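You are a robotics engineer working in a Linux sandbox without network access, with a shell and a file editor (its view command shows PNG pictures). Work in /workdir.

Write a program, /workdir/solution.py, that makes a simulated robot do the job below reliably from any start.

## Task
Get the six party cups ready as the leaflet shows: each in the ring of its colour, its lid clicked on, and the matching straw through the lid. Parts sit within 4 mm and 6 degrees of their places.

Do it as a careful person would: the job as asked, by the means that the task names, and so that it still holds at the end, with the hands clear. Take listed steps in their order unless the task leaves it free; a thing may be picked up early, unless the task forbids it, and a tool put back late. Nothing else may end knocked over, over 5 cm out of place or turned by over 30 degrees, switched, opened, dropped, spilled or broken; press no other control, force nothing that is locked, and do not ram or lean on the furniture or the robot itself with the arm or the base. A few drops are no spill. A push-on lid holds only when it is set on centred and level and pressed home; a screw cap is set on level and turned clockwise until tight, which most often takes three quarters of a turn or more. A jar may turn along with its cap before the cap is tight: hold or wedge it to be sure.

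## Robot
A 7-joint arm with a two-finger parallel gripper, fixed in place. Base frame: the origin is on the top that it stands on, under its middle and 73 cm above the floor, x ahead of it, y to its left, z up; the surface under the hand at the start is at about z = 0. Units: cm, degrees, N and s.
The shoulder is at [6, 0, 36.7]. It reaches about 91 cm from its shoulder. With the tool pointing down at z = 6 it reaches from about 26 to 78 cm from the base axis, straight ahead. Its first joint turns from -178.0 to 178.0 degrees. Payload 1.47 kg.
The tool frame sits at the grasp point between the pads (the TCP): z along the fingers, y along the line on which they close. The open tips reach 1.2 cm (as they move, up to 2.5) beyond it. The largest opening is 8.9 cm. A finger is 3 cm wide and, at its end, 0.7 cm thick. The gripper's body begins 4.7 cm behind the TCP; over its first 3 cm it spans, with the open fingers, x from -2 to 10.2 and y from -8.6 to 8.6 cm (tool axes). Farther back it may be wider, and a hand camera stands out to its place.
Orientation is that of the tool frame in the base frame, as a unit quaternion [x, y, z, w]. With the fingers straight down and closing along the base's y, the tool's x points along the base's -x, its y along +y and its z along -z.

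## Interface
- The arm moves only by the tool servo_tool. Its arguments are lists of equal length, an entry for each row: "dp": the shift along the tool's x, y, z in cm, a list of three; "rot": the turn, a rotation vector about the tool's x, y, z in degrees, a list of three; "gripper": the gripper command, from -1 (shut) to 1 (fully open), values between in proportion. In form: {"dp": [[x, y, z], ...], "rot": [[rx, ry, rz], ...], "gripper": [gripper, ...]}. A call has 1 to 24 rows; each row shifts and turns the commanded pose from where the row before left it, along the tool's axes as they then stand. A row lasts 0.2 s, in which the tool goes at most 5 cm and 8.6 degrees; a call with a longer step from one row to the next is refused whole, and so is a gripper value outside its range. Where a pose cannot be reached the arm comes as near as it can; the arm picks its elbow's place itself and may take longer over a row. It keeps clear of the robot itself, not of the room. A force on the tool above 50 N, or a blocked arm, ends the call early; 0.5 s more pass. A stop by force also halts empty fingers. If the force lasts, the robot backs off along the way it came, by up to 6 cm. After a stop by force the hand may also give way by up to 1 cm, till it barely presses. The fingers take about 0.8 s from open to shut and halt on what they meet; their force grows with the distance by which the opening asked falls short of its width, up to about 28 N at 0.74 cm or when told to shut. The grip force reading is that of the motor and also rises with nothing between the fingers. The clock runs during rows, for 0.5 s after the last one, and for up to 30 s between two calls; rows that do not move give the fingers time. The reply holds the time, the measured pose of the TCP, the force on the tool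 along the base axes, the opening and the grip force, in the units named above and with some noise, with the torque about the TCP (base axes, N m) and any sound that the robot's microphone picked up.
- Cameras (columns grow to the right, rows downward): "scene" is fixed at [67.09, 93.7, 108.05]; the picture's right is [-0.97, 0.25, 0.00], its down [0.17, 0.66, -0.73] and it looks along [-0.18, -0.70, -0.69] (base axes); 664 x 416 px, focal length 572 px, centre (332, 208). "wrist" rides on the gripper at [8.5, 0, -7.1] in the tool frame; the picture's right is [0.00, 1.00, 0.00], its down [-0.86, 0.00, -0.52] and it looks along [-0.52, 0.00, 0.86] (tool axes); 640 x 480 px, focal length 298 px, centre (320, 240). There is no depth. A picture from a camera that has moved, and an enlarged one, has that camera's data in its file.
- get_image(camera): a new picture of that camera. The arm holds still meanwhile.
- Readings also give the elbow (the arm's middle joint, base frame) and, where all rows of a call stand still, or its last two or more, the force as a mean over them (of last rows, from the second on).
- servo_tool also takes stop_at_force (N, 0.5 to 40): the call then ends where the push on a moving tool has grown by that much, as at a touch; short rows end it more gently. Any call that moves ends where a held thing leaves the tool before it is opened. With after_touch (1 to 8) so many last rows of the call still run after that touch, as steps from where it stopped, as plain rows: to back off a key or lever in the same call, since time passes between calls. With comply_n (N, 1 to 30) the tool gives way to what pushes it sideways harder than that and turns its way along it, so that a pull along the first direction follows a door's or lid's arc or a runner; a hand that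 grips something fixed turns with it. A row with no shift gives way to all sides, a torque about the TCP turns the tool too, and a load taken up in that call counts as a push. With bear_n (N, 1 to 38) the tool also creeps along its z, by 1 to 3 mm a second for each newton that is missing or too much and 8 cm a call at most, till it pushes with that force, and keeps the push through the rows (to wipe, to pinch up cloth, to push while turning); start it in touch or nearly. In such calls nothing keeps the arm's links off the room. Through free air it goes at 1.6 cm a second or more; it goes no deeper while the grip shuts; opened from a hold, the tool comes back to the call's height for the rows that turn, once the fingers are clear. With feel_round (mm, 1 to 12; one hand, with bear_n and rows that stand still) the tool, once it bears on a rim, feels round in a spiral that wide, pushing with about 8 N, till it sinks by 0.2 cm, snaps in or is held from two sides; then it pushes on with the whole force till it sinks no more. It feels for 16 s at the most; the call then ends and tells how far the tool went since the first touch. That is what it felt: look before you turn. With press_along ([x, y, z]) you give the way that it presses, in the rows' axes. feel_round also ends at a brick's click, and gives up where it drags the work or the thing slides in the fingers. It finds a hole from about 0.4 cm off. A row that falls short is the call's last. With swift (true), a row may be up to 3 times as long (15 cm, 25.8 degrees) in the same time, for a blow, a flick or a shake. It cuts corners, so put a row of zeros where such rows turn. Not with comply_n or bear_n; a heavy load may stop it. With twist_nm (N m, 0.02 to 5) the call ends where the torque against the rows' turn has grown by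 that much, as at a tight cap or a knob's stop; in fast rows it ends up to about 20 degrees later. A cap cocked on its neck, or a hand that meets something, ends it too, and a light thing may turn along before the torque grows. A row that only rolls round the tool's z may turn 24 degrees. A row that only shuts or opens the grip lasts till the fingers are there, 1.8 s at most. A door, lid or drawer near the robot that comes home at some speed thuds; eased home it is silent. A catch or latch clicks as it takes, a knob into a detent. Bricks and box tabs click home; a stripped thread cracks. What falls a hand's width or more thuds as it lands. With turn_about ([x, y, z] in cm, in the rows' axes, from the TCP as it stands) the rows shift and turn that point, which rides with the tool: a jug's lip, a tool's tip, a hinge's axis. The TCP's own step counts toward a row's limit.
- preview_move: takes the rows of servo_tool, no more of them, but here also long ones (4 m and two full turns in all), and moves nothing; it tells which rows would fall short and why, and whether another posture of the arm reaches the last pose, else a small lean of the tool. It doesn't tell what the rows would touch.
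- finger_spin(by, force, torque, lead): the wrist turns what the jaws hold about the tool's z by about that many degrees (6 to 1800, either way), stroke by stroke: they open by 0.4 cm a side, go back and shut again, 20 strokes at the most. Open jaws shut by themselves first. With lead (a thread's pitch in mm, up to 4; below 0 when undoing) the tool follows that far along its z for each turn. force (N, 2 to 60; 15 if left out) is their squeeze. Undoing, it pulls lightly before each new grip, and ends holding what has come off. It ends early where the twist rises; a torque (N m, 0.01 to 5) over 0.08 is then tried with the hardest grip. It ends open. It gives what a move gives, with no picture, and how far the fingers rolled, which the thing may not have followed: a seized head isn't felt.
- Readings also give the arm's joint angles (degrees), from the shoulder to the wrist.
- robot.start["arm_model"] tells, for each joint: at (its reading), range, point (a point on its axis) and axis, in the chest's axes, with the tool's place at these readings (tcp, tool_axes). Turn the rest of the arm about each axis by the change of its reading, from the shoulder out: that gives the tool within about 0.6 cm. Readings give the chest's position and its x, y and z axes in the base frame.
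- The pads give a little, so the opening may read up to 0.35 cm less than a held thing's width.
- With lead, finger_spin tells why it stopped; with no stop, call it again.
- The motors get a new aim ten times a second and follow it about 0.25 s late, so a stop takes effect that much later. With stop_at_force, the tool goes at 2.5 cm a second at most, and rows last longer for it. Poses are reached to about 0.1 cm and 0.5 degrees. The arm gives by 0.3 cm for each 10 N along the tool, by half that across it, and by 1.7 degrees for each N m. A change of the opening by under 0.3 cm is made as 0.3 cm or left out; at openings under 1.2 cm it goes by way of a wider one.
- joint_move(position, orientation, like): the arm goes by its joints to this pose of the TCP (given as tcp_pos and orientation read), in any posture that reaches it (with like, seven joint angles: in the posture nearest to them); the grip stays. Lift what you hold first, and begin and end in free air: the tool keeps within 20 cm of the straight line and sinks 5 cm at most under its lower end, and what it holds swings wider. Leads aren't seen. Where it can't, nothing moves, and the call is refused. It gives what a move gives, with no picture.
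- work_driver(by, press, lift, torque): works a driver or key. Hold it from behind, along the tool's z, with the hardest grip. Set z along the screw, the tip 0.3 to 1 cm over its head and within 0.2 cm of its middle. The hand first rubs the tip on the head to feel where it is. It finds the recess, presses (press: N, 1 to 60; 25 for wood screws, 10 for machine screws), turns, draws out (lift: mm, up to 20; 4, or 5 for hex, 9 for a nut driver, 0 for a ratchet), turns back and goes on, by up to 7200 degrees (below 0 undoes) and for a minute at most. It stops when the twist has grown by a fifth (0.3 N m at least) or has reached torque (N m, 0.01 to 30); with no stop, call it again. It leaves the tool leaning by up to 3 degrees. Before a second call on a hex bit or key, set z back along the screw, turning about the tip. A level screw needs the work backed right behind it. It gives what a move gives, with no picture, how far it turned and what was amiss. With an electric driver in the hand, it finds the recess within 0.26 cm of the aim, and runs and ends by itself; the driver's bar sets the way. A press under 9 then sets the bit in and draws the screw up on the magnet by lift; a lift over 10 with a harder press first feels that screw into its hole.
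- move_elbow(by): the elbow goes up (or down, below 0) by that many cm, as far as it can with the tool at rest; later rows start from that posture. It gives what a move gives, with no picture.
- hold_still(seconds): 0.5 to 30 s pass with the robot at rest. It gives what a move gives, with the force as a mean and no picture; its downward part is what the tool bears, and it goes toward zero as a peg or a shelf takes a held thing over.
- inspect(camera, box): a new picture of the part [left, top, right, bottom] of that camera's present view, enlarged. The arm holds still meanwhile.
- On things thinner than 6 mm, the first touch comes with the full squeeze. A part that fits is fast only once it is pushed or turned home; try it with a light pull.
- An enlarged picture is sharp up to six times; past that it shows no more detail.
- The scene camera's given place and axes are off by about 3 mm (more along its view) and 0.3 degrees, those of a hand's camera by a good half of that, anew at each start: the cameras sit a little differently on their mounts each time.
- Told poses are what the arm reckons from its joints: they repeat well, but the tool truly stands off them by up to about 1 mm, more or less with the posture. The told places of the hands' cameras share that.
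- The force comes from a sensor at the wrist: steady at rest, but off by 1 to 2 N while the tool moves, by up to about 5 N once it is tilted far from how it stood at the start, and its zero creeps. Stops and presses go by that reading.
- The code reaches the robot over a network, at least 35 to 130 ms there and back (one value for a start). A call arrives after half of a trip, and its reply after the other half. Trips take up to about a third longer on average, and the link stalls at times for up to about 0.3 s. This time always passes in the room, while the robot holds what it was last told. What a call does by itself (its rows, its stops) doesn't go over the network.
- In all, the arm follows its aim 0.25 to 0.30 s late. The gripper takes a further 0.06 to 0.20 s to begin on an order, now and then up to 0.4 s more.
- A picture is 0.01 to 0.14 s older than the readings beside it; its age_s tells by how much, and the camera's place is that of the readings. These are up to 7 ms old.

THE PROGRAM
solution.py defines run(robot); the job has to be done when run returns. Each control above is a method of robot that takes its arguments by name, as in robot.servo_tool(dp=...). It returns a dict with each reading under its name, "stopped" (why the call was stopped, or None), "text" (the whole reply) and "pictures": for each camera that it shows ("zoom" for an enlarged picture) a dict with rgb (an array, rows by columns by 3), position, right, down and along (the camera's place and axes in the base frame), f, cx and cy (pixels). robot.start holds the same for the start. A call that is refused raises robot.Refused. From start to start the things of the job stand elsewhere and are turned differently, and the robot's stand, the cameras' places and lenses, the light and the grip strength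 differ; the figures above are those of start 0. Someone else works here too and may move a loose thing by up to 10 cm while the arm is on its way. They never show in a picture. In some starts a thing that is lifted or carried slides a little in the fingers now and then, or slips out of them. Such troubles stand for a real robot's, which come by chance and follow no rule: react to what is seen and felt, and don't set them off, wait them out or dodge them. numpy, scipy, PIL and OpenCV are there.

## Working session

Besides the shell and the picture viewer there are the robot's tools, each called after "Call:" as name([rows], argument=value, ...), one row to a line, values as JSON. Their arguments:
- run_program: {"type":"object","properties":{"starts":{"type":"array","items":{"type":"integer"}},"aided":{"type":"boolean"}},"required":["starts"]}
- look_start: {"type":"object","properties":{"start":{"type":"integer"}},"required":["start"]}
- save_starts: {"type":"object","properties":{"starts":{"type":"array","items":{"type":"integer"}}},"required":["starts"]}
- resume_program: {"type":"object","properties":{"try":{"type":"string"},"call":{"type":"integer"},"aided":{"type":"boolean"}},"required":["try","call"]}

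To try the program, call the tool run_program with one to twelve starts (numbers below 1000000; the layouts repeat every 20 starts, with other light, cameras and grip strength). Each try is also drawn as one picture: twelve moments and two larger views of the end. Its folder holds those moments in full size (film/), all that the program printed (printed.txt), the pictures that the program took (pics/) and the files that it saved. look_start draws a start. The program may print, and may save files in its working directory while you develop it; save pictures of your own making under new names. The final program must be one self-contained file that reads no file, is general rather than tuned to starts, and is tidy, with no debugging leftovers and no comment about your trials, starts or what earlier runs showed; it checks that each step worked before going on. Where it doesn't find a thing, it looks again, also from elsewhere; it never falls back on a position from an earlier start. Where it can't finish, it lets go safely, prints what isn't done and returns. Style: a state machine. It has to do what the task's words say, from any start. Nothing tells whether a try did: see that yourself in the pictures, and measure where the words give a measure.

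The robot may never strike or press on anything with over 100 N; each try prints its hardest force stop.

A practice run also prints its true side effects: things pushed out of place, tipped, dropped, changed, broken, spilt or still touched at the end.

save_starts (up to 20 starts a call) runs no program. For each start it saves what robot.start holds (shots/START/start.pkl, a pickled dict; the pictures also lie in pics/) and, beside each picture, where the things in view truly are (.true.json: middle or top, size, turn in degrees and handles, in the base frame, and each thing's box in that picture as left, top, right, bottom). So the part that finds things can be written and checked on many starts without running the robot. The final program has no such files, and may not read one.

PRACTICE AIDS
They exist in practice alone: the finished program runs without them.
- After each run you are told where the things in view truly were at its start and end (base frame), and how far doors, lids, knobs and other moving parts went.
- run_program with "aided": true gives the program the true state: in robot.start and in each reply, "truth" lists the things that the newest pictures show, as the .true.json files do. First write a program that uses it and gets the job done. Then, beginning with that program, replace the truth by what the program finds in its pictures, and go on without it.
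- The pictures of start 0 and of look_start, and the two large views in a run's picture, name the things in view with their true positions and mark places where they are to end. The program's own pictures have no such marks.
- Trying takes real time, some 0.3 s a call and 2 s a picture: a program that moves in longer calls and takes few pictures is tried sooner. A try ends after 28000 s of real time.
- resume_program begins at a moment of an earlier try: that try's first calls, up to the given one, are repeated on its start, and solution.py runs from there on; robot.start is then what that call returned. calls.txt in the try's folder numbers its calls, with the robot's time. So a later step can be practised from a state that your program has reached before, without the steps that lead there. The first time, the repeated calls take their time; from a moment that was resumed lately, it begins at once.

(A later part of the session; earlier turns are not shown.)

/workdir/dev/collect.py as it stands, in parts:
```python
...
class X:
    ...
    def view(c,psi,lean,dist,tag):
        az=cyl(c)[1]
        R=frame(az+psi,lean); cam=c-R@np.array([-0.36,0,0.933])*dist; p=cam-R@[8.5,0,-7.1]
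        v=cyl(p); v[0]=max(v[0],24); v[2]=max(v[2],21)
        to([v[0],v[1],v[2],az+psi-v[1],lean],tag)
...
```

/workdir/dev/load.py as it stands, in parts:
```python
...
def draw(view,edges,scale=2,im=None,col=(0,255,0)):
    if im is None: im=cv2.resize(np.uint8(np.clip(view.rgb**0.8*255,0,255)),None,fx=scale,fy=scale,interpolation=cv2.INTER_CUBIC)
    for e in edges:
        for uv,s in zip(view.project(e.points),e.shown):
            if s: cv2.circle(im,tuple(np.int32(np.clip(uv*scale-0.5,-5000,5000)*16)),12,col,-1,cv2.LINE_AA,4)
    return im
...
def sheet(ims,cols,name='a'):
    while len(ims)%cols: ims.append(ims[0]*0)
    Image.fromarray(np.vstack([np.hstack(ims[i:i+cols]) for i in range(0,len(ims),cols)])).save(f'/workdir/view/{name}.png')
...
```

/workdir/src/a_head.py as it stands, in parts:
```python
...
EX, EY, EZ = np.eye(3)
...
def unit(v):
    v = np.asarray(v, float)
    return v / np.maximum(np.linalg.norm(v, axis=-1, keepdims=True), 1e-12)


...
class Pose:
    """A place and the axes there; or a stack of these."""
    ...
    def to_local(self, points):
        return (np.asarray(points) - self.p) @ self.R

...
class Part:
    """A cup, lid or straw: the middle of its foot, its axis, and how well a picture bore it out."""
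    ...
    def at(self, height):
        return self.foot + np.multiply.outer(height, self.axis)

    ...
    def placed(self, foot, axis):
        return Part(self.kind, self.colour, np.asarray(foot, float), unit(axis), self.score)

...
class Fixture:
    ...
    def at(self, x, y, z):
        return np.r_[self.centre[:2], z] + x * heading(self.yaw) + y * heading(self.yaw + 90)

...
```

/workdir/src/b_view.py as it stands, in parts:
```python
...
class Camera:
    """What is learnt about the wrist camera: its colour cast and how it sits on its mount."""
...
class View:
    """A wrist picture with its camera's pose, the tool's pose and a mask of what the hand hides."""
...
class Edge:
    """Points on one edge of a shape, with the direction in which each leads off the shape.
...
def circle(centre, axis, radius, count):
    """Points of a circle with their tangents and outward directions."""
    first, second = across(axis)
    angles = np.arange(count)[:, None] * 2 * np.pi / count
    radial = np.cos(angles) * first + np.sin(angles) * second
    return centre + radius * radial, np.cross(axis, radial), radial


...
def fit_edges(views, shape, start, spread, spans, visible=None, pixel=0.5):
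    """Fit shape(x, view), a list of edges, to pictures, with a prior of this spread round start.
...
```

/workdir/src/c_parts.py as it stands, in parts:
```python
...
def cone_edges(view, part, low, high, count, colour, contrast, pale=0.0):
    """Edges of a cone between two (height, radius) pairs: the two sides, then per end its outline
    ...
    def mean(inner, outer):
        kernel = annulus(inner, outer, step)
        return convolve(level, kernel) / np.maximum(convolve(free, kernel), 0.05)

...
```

View /workdir/view/a.png

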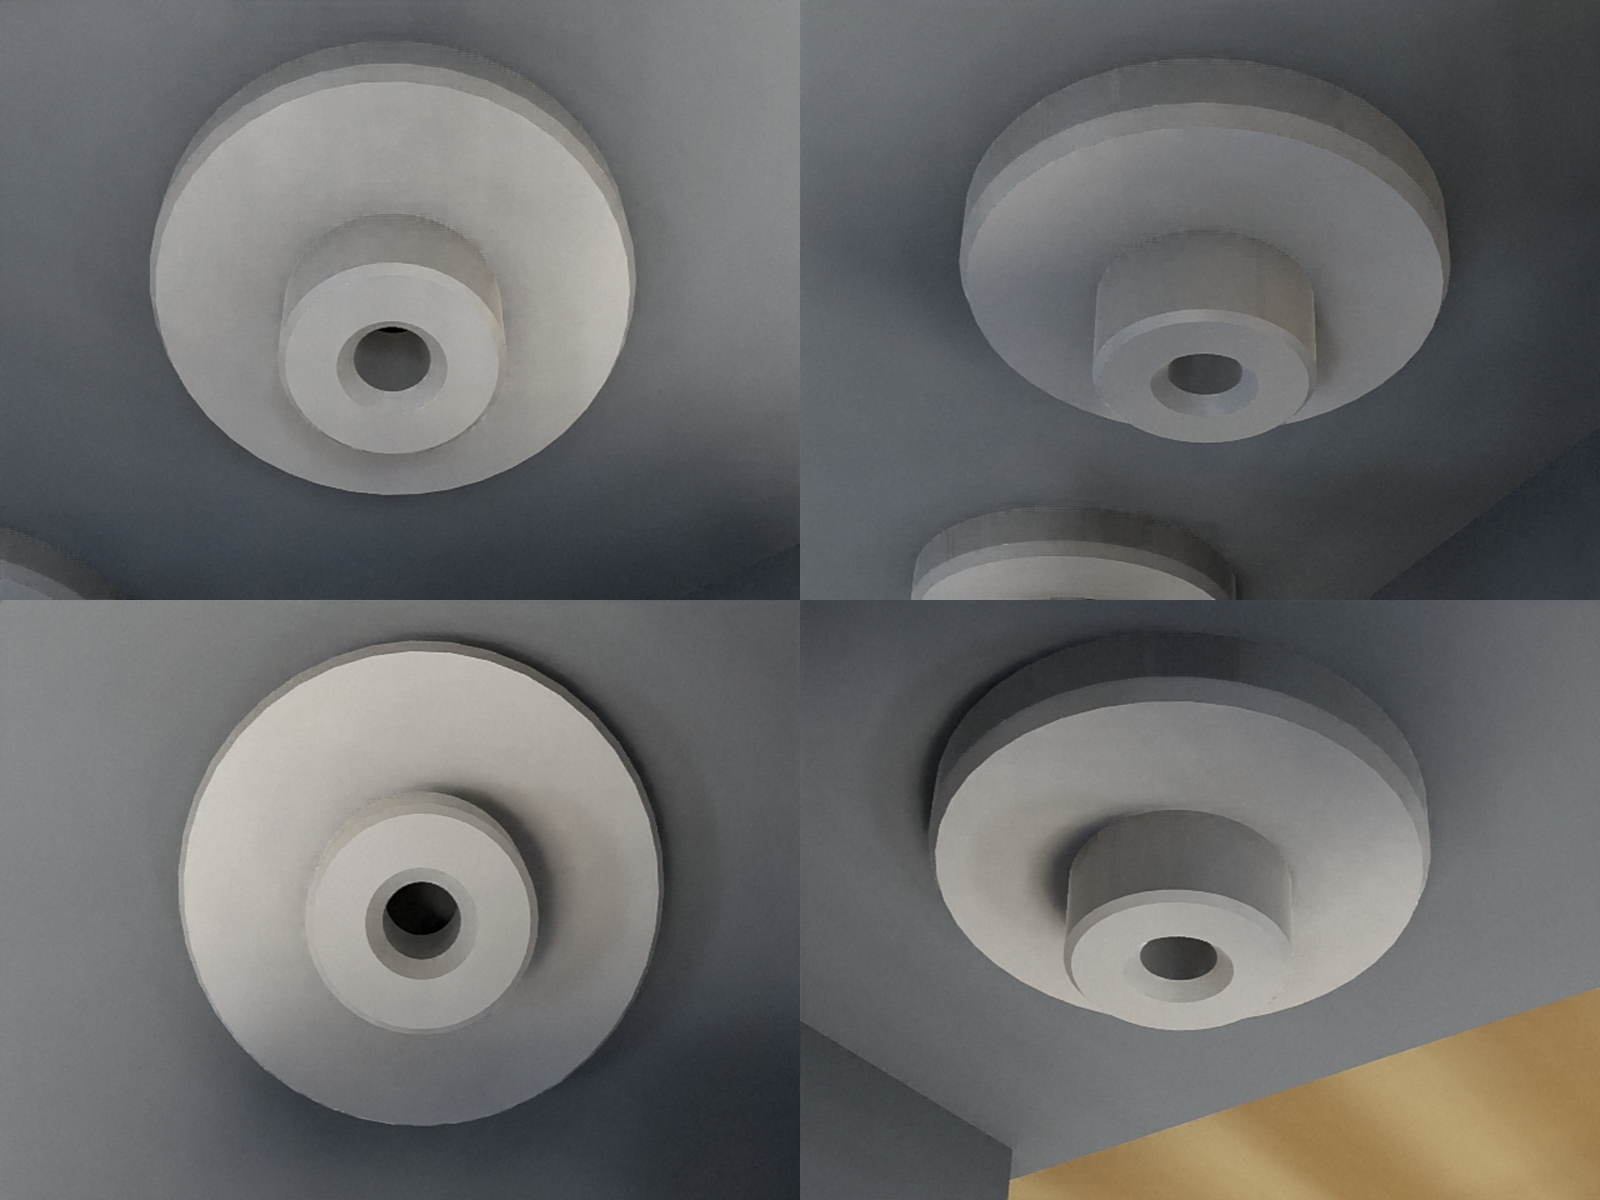

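```bash
cd /workdir/dev && cat > t8.py <<'EOF'
from replay import *
Z=pickle.load(open('/workdir/runs/010_start0/zooms.pkl','rb'))
V=[]
for z in Z:
    cam=Camera(); cam.gains,cam.mount=z['gains'],z['mount']
    V.append(View(z['pic'],Pose(*z['tool']),8.88,cam))
def lathe(view,part,prof,count=72):
    prof=np.array(prof); eye=view.eye.p; edges=[]
    outer=prof[:6]
    for i,(r,h) in enumerate(prof):
        pts,along,radial=circle(part.at(h),part.axis,r,count)
        d=unit(eye-pts); s=np.array([0.05,0.1,0.2,0.35,0.6,1,1.5,2,2.5,3,4])
        q=pts[:,None]+s[:,None]*d[:,None]-part.foot; hh=q@part.axis; rr=np.linalg.norm(q-hh[...,None]*part.axis,axis=2)
        R=np.interp(hh,outer[:,1]+np.arange(6)*1e-4,outer[:,0],left=0,right=0)
        inner=np.interp(hh,[prof[7,1],prof[6,1]],[prof[7,0],prof[6,0]])
        hid=((rr<R-0.012)&(rr>inner+0.012)&(np.abs(hh-h)>0.01)).any(1)
        sh=~hid
        if i in(0,1,4): sh&= np.sum(radial*d,1)>0.1
        if i==3: sh&= np.sum(radial*d,1)>0.1
        edges.append(Edge(pts,along,radial,sh,None,False,0.03))
    return edges
p0=Part(**Z[0]['part']); p0.axis=EZ
prof0=np.array([(3.13,0),(3.13,0.65),(3.0,0.95),(1.37,0.95),(1.37,2.1),(1.27,2.25),(0.67,2.25),(0.45,2.05)])
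def unpack(x):
    a=x[3:]
    return [(a[0],0),(a[0],a[1]),(a[2],a[3]),(a[4],a[3]),(a[4],a[5]),(a[6],a[7]),(a[8],a[7]),(a[9],a[10])]
def part_of(x,view):
    i=V.index(view)
    return p0.placed(x[:3]+view.eye.R[:,:2]@x[14+2*i:16+2*i],EZ)
def shape(x,view): return lathe(view,part_of(x,view),unpack(x))
x=np.r_[p0.foot,3.13,0.65,3.0,0.95,1.37,2.1,1.27,2.25,0.67,0.45,2.05,np.zeros(10)]
x,s=fit_edges(V[:5],shape,x,np.r_[0.3,0.3,0.1,np.full(11,0.2),np.full(10,0.08)],(9,7,5,4,3,3,2,2))
np.set_printoptions(precision=3)
print(x[:3],np.array(unpack(x)),x[14:],s)
ims=[cv2.resize(draw(v,shape(x,v)),(800,600),interpolation=cv2.INTER_AREA) for v in V[:4]]
sheet(ims,2)
# cup
c0=Part(**Z[5]['part']); c0.axis=EZ
def cshape(x,view):
    i=V.index(view)-5
    part=c0.placed(x[:3]+view.eye.R[:,:2]@x[7+2*i:9+2*i],EZ)
    edges=cone_edges(view,part,(0,x[3]),(x[4],x[5]),72,part.colour,0.06,0.7)
    points,along,radial=circle(part.at(x[4]),EZ,x[6],72)
    edges.append(Edge(points,along,-radial,np.full(72,True),part.colour,False,0.06))
    return edges
x=np.r_[c0.foot,2.27,8.5,2.88,2.72,np.zeros(8)]
x,s=fit_edges(V[5:],cshape,x,np.r_[0.3,0.3,0.1,np.full(4,0.2),np.full(8,0.08)],(6,5,4,3,3,2,2))
print(x,s)
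EOF
python3 t8.py
```

```text
[ 24.411 -23.648   0.569] [[3.087 0.   ]
 [3.087 0.621]
 [3.028 1.113]
 [1.419 1.113]
 [1.419 2.274]
 [1.33  2.285]
 [0.618 2.285]
 [0.462 2.228]] [ 0.007  0.008  0.01  -0.013 -0.037 -0.027 -0.014 -0.022 -0.029 -0.012] 0.24751373307222518
[50.74  10.391  0.616  2.36   8.327  2.832  2.71   0.027  0.003 -0.047  0.074 -0.046  0.026 -0.064  0.03 ] 0.3840834626410161
```

View /workdir/view/a.png

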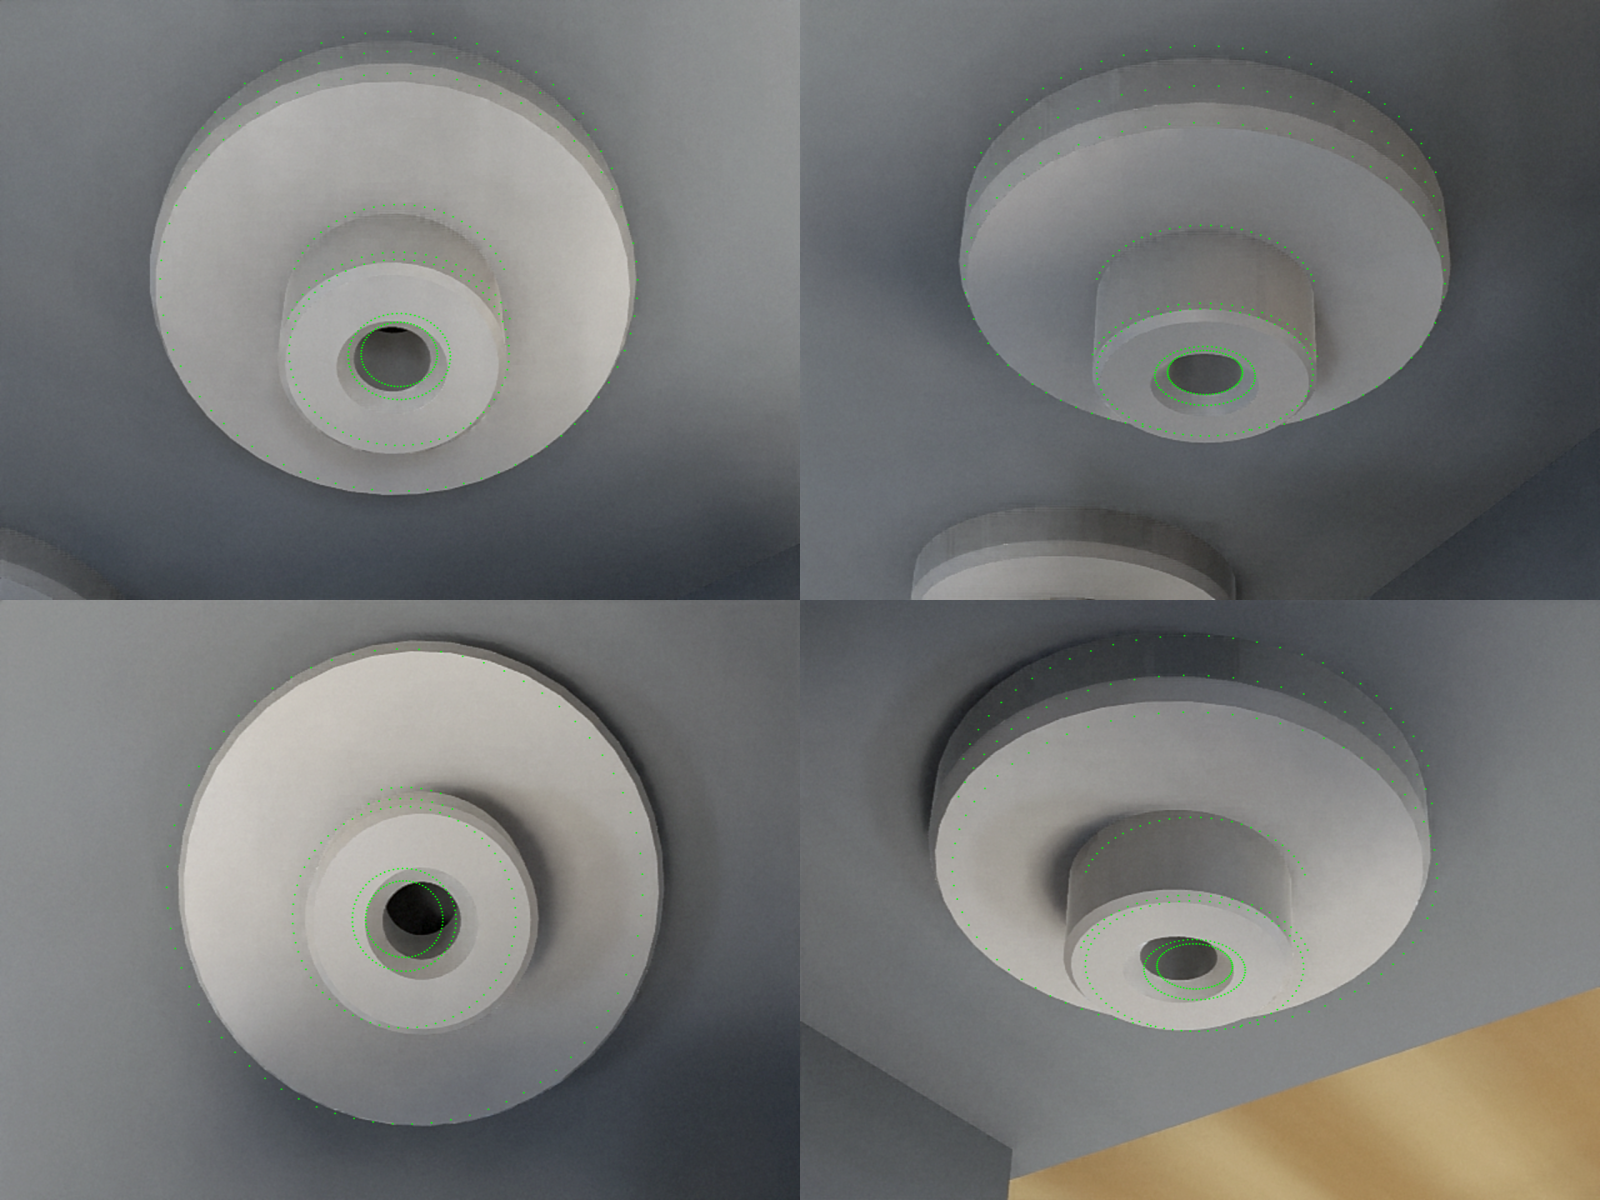

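```bash
cd /workdir/dev && cat > t8b.py <<'EOF'
exec(open('t8.py').read().split("x=np.r_[p0.foot")[0])
np.set_printoptions(precision=3)
print(Z[0]['mount'])
for z,v in zip(Z,V):
    p=z['pic']; print({k:(p[k] if k not in('right','down','along','position') else np.array(p[k])) for k in p if k!='rgb'}); print('   in tool',v.tool.to_local(v.told.p), v.tool.R.T@v.told.R[:,2])
# per-view rigid fits
offs=[]
for v in V[:5]:
    best=None
    for dx in(-.2,-.1,0,.1,.2):
      for dy in (-.2,-.1,0,.1,.2):
        f=lambda x,view: lathe(view,p0.placed(np.r_[p0.foot[:2],0.6]+view.eye.R@x,EZ),prof0,36)
        x,s=fit_edges([v],f,(dx,dy,0),(.1,.1,.1),(6,4,3),pixel=1.0)
        if best is None or s>best[1]: best=(x,s)
    print(best, v.eye.R@best[0]); offs.append(best[0])
pickle.dump(offs,open('offs.pkl','wb'))
EOF
python3 t8b.py
```

```text
[ 0.157  0.003 -0.17  -0.001  0.345  0.085]
{'position': array([ 23.16, -14.96,  16.26]), 'right': array([0.991, 0.135, 0.003]), 'down': array([ 0.1  , -0.745,  0.659]), 'along': array([ 0.091, -0.653, -0.752]), 'f': 1059.4, 'cx': 334.2, 'cy': 433.8, 'age_s': 0.048}
   in tool [ 8.44  0.04 -7.1 ] [-0.518  0.002  0.855]
{'position': array([ 29.38, -11.3 ,  12.38]), 'right': array([ 0.93 , -0.367,  0.002]), 'down': array([-0.178, -0.447,  0.877]), 'along': array([-0.321, -0.816, -0.481]), 'f': 1065.3, 'cx': 346.8, 'cy': 429.5, 'age_s': 0.029}
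   in tool [ 8.437  0.031 -7.098] [-0.518  0.002  0.855]
{'position': array([ 27.64, -23.98,  18.43]), 'right': array([-0.114, -0.994, -0.001]), 'down': array([-0.929,  0.107,  0.355]), 'along': array([-0.353,  0.041, -0.935]), 'f': 1065.3, 'cx': 339.7, 'cy': 425.9, 'age_s': 0.046}
   in tool [ 8.441  0.05  -7.1  ] [-0.518  0.002  0.855]
{'position': array([ 11.44, -25.41,  12.45]), 'right': array([-0.148,  0.989, -0.003]), 'down': array([0.481, 0.074, 0.873]), 'along': array([ 0.864,  0.128, -0.487]), 'f': 1065.3, 'cx': 343.2, 'cy': 429.5, 'age_s': 0.037}
   in tool [ 8.44  0.04 -7.1 ] [-0.518  0.002  0.855]
{'position': array([ 16.25, -20.26,  16.28]), 'right': array([0.372, 0.928, 0.007]), 'down': array([ 0.694, -0.283,  0.662]), 'along': array([ 0.617, -0.242, -0.749]), 'f': 1071.3, 'cx': 345.2, 'cy': 432.4, 'age_s': 0.027}
   in tool [ 8.427  0.034 -7.098] [-0.518  0.002  0.855]
{'position': array([44.34, 14.56, 25.24]), 'right': array([ 0.535,  0.845, -0.001]), 'down': array([ 0.724, -0.458,  0.516]), 'along': array([ 0.435, -0.277, -0.857]), 'f': 841.3, 'cx': 334.1, 'cy': 395.3, 'age_s': 0.052}
   in tool [ 8.44  0.04 -7.1 ] [-0.518  0.002  0.855]
{'position': array([59.88, 24.83, 18.51]), 'right': array([ 0.851, -0.526,  0.002]), 'down': array([-0.255, -0.409,  0.876]), 'along': array([-0.46 , -0.746, -0.482]), 'f': 840.1, 'cx': 335.5, 'cy': 389.4, 'age_s': 0.043}
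   in tool [ 8.435  0.04  -7.109] [-0.518  0.002  0.855]
{'position': array([51.14, 10.18, 26.78]), 'right': array([-0.527, -0.85 , -0.003]), 'down': array([-0.834,  0.517,  0.193]), 'along': array([-0.163,  0.104, -0.981]), 'f': 843.8, 'cx': 331.3, 'cy': 394.3, 'age_s': 0.031}
   in tool [ 8.47   0.041 -7.078] [-0.518  0.002  0.855]
{'position': array([46.59, -3.4 , 21.45]), 'right': array([-0.955,  0.295,  0.001]), 'down': array([0.188, 0.604, 0.775]), 'along': array([ 0.228,  0.741, -0.632]), 'f': 851.3, 'cx': 334.3, 'cy': 391.4, 'age_s': 0.041}
   in tool [ 8.44  0.04 -7.1 ] [-0.518  0.002  0.855]
(array([-0.126,  0.222, -0.067]), 0.8908885255151865) [-0.109 -0.139  0.196]
(array([0.002, 0.158, 0.049]), 0.8708534633990416) [-0.042 -0.111  0.115]
(array([ 0.255,  0.087, -0.216]), 0.9688774207969765) [-0.033 -0.252  0.234]
(array([-0.277, -0.018, -0.201]), 0.9131601401391973) [-0.14  -0.302  0.082]
(array([-0.283,  0.064, -0.122]), 0.7060708026496731) [-0.136 -0.252  0.13 ]
```

```bash
cd /workdir/dev && cat > t8c.py <<'EOF'
exec(open('t8.py').read().split("x=np.r_[p0.foot")[0])
np.set_printoptions(precision=3)
offs=pickle.load(open('offs.pkl','rb'))
W=np.array([np.r_[p0.foot[:2],0.6]+v.eye.R@o for v,o in zip(V,offs)]); m=W.mean(0)
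def part_of(x,view):
    i=V.index(view)
    return p0.placed(m+view.eye.R@x[14+3*i:17+3*i],EZ)
x=np.r_[0,0,0,3.13,0.65,3.0,0.95,1.37,2.1,1.27,2.25,0.67,0.45,2.05,np.concatenate([(w-m)@v.eye.R for w,v in zip(W,V)])]
for rep in range(2):
  x,s=fit_edges(V[:5],shape,x,np.r_[0.01,0.01,0.01,np.full(11,0.2),np.tile([.1,.1,.04],5)],(6,5,4,3,3,2,2))
print(m,np.array(unpack(x)),[part_of(x,v).foot for v in V[:5]],s)
ims=[cv2.resize(draw(v,shape(x,v)),(800,600),interpolation=cv2.INTER_AREA) for v in V[:4]]
sheet(ims,2)
c0=Part(**Z[5]['part']); c0.axis=EZ
def cshape(x,view):
    i=V.index(view)-5
    part=c0.placed(x[:3]+view.eye.R[:,:2]@x[7+2*i:9+2*i],EZ)
    edges=cone_edges(view,part,(0,x[3]),(x[4],x[5]),72,part.colour,0.06,0.7)
    points,along,radial=circle(part.at(x[4]),EZ,x[6],72)
    edges.append(Edge(points,along,-radial,np.full(72,True),part.colour,False,0.06))
    return edges
x=np.r_[c0.foot,2.27,8.5,2.88,2.72,np.zeros(8)]
y,s=fit_edges(V[5:],cshape,x,np.r_[0.3,0.3,0.1,np.full(4,0.001),np.full(8,0.3)],(20,16,12,8,6,5,4,3,3,2,2)); print(y,s)
x,s=fit_edges(V[5:],cshape,y,np.r_[0.3,0.3,0.1,np.full(4,0.2),np.full(8,0.2)],(4,3,3,2,2))
print(x,s)
EOF
python3 t8c.py
```

```text
[ 24.36  -23.783   0.752] [[3.125 0.   ]
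 [3.125 0.683]
 [3.014 0.936]
 [1.385 0.936]
 [1.385 2.12 ]
 [1.284 2.223]
 [0.667 2.223]
 [0.465 2.023]] [array([ 24.345, -23.745,   0.76 ]), array([ 24.392, -23.718,   0.706]), array([ 24.402, -23.82 ,   0.786]), array([ 24.257, -23.878,   0.743]), array([ 24.288, -23.827,   0.791])] 0.9087923212123251Traceback (most recent call last):
  File "/workdir/dev/t8c.py", line 23, in <module>
    y,s=fit_edges(V[5:],cshape,x,np.r_[0.3,0.3,0.1,np.full(4,0.001),np.full(8,0.3)],(20,16,12,8,6,5,4,3,3,2,2)); print(y,s)
        ~~~~~~~~~^^^^^^^^^^^^^^^^^^^^^^^^^^^^^^^^^^^^^^^^^^^^^^^^^^^^^^^^^^^^^^^^^^^^^^^^^^^^^^^^^^^^^^^^^^^^^^
  File "/workdir/src/b_view.py", line 220, in fit_edges
    slopes = np.column_stack([(misses(x + 1e-3 * e, found) - miss) / 1e-3 for e in np.eye(len(x))])
                               ~~~~~~^^^^^^^^^^^^^^^^^^^^^
  File "/workdir/src/b_view.py", line 211, in misses
    gaps.append(np.sum((view.project(points) - targets) * normals, 1))
                        ~~~~~~~~~~~~~~~~~~~~~^~~~~~~~~
ValueError: operands could not be broadcast together with shapes (394,2) (392,2) 
```

View /workdir/view/a.png

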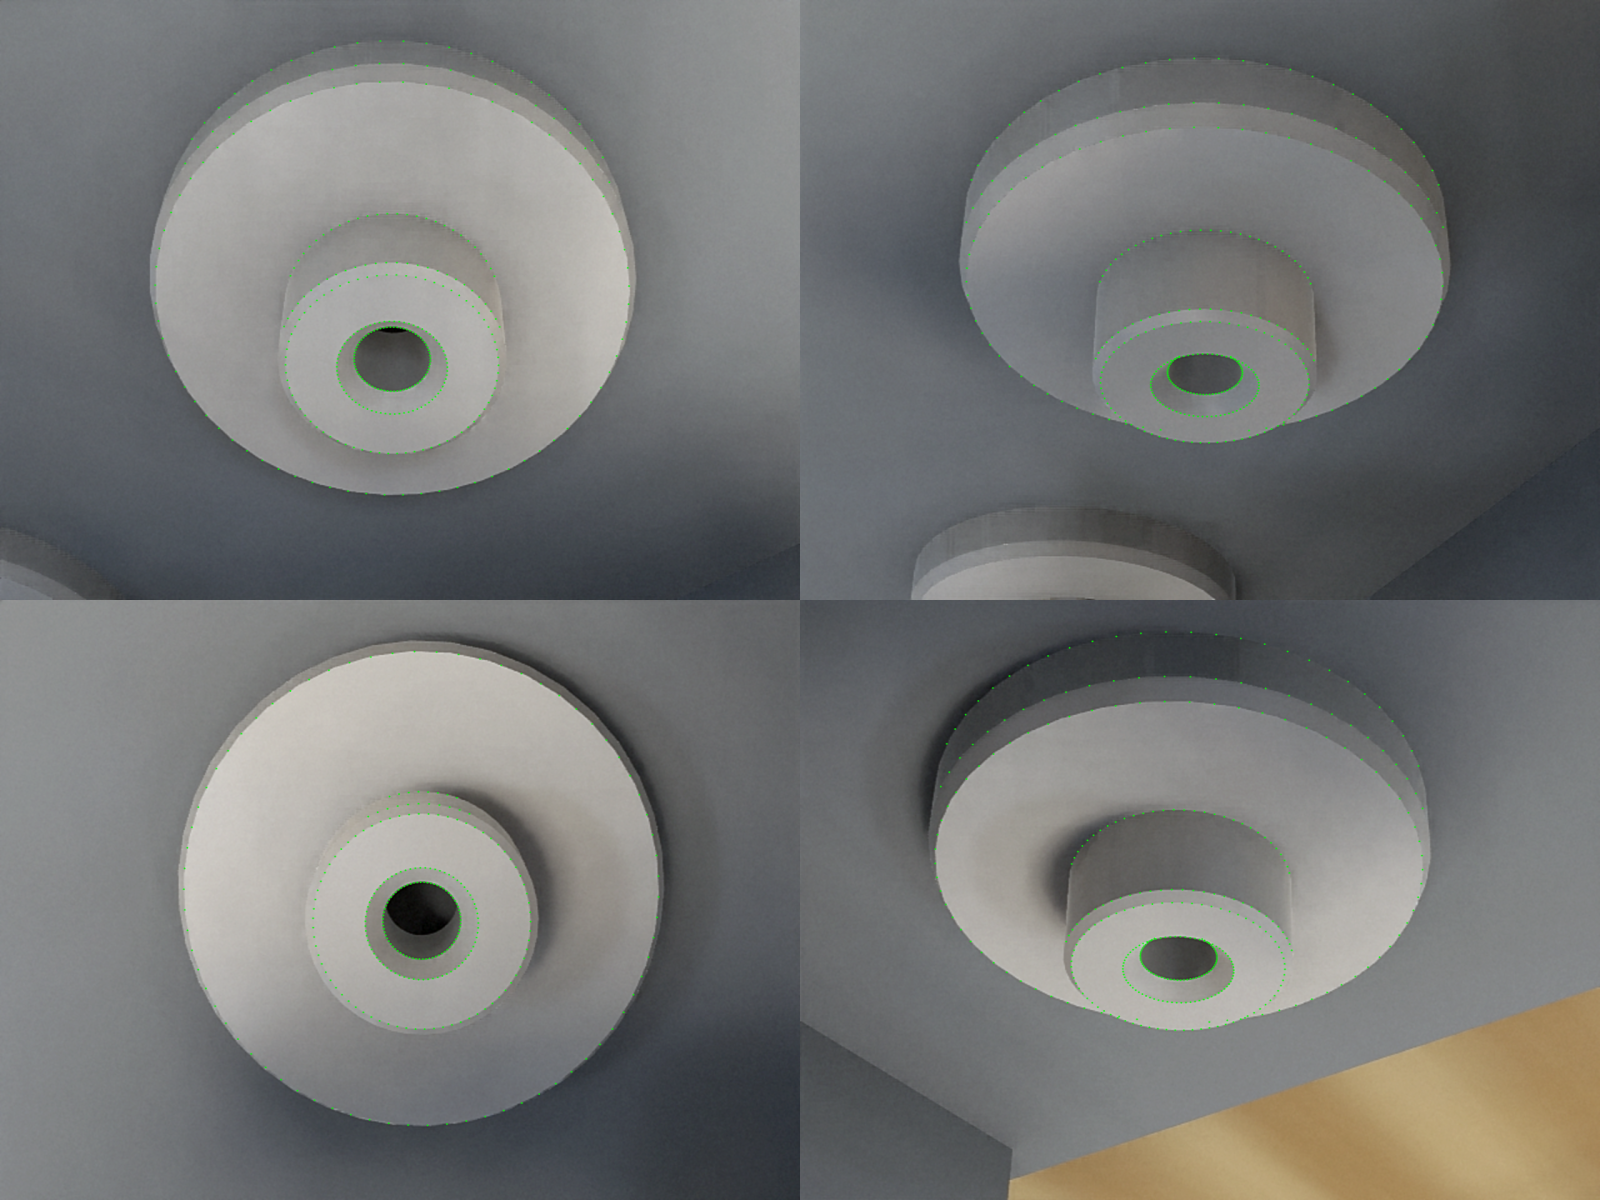

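```bash
cd /workdir/dev && cat > t8d.py <<'EOF'
exec(open('t8.py').read().split("x=np.r_[p0.foot")[0])
np.set_printoptions(precision=3)
def part_of(x,view):
    i=V.index(view)
    return p0.placed(x[:3]+view.eye.R[:,:2]@x[14+2*i:16+2*i],EZ)
W=np.array([[24.345,-23.745,0.76],[24.392,-23.718,0.706],[24.402,-23.82,0.786],[24.257,-23.878,0.743],[24.288,-23.827,0.791]])
m=np.array([24.36,-23.85,0.6])
x=np.r_[m,3.15,0.69,3.04,0.945,1.4,2.14,1.3,2.245,0.675,0.47,2.04,np.concatenate([(w-m)@v.eye.R[:,:2] for w,v in zip(W,V)])]
x,s=fit_edges(V[:5],shape,x,np.r_[0.1,0.1,0.001,np.full(11,0.2),np.tile([.1,.1],5)],(6,5,4,3,3,2,2))
print(x[:3],np.array(unpack(x)),x[14:],s)
c0=Part(**Z[5]['part']); c0.axis=EZ
def cshape(x,view):
    i=V.index(view)-5
    part=c0.placed(x[:3]+view.eye.R[:,:2]@x[7+2*i:9+2*i],EZ)
    edges=cone_edges(view,part,(0,x[3]),(x[4],x[5]),72,part.colour,0.06,0.7)
    for e in edges[:2]:
        for k in ('points','along','off','shown'): setattr(e,k,getattr(e,k)[:14])
    points,along,radial=circle(part.at(x[4]),EZ,x[6],72)
    edges.append(Edge(points,along,-radial,np.full(72,True),part.colour,False,0.06))
    return edges
x=np.r_[c0.foot[:2],0.6,2.27,8.5,2.88,2.72,np.zeros(8)]
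y,s=fit_edges(V[5:],cshape,x,np.r_[0.3,0.3,0.001,np.full(4,0.001),np.full(8,0.3)],(20,16,12,8,6,5,4,3,3,2,2)); print(y,s)
x,s=fit_edges(V[5:],cshape,y,np.r_[0.3,0.3,0.001,np.full(4,0.2),np.full(8,0.2)],(5,4,4,3,3,2,2))
print(x,s)
ims=[cv2.resize(draw(v,cshape(x,v)),(800,600),interpolation=cv2.INTER_AREA) for v in V[5:]]
sheet(ims,2)
EOF
python3 t8d.py; python3 - <<'EOF'
import json,glob
t=json.load(open(glob.glob('/workdir/shots/0/pics/*scene*.true.json')[0]))
seen=set()
for a in (t if isinstance(t,list) else t['things']):
    if a['name'] not in seen: print(a); seen.add(a['name'])
EOF
```

```text
[ 24.358 -23.846   0.6  ] [[3.16  0.   ]
 [3.16  0.69 ]
 [3.046 0.941]
 [1.4   0.941]
 [1.4   2.137]
 [1.298 2.239]
 [0.674 2.239]
 [0.47  2.038]] [-0.001 -0.006 -0.018 -0.002 -0.03  -0.005 -0.023  0.041 -0.014  0.036] 0.9056705100140902
[50.599 10.449  0.6    2.27   8.5    2.88   2.721  0.016  0.006  0.003 -0.09  -0.074 -0.045 -0.044 -0.012] 0.8578446911227319
[50.607 10.439  0.6    2.265  8.409  2.896  2.736  0.019  0.034 -0.012 -0.009 -0.08  -0.03  -0.033  0.061] 0.8864812543315272
{'name': 'cup carrier', 'centre': [37.7, -2.4, 2.9], 'size': [27.0, 17.6, 5.8], 'yaw': 148.0, 'tilt': 0, 'foot_top_z': [0.0, 5.8], 'box': [286, 195, 409, 281]}
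{'name': 'party cup', 'centre': [50.6, 10.5, 4.9], 'size': [5.8, 5.8, 8.5], 'yaw': -115.0, 'tilt': 0, 'foot_top_z': [0.6, 9.1], 'box': [297, 258, 323, 299]}
{'name': 'party straw', 'centre': [26.4, -34.2, 8.1], 'size': [0.8, 0.8, 15.0], 'yaw': -138.0, 'tilt': 0, 'foot_top_z': [0.6, 15.6], 'box': [355, 118, 359, 152]}
{'name': 'cup lid', 'centre': [17.1, -13.0, 1.7], 'size': [6.3, 6.3, 2.2], 'yaw': -138.0, 'tilt': 0, 'foot_top_z': [0.6, 2.9], 'box': [398, 192, 421, 210]}
```

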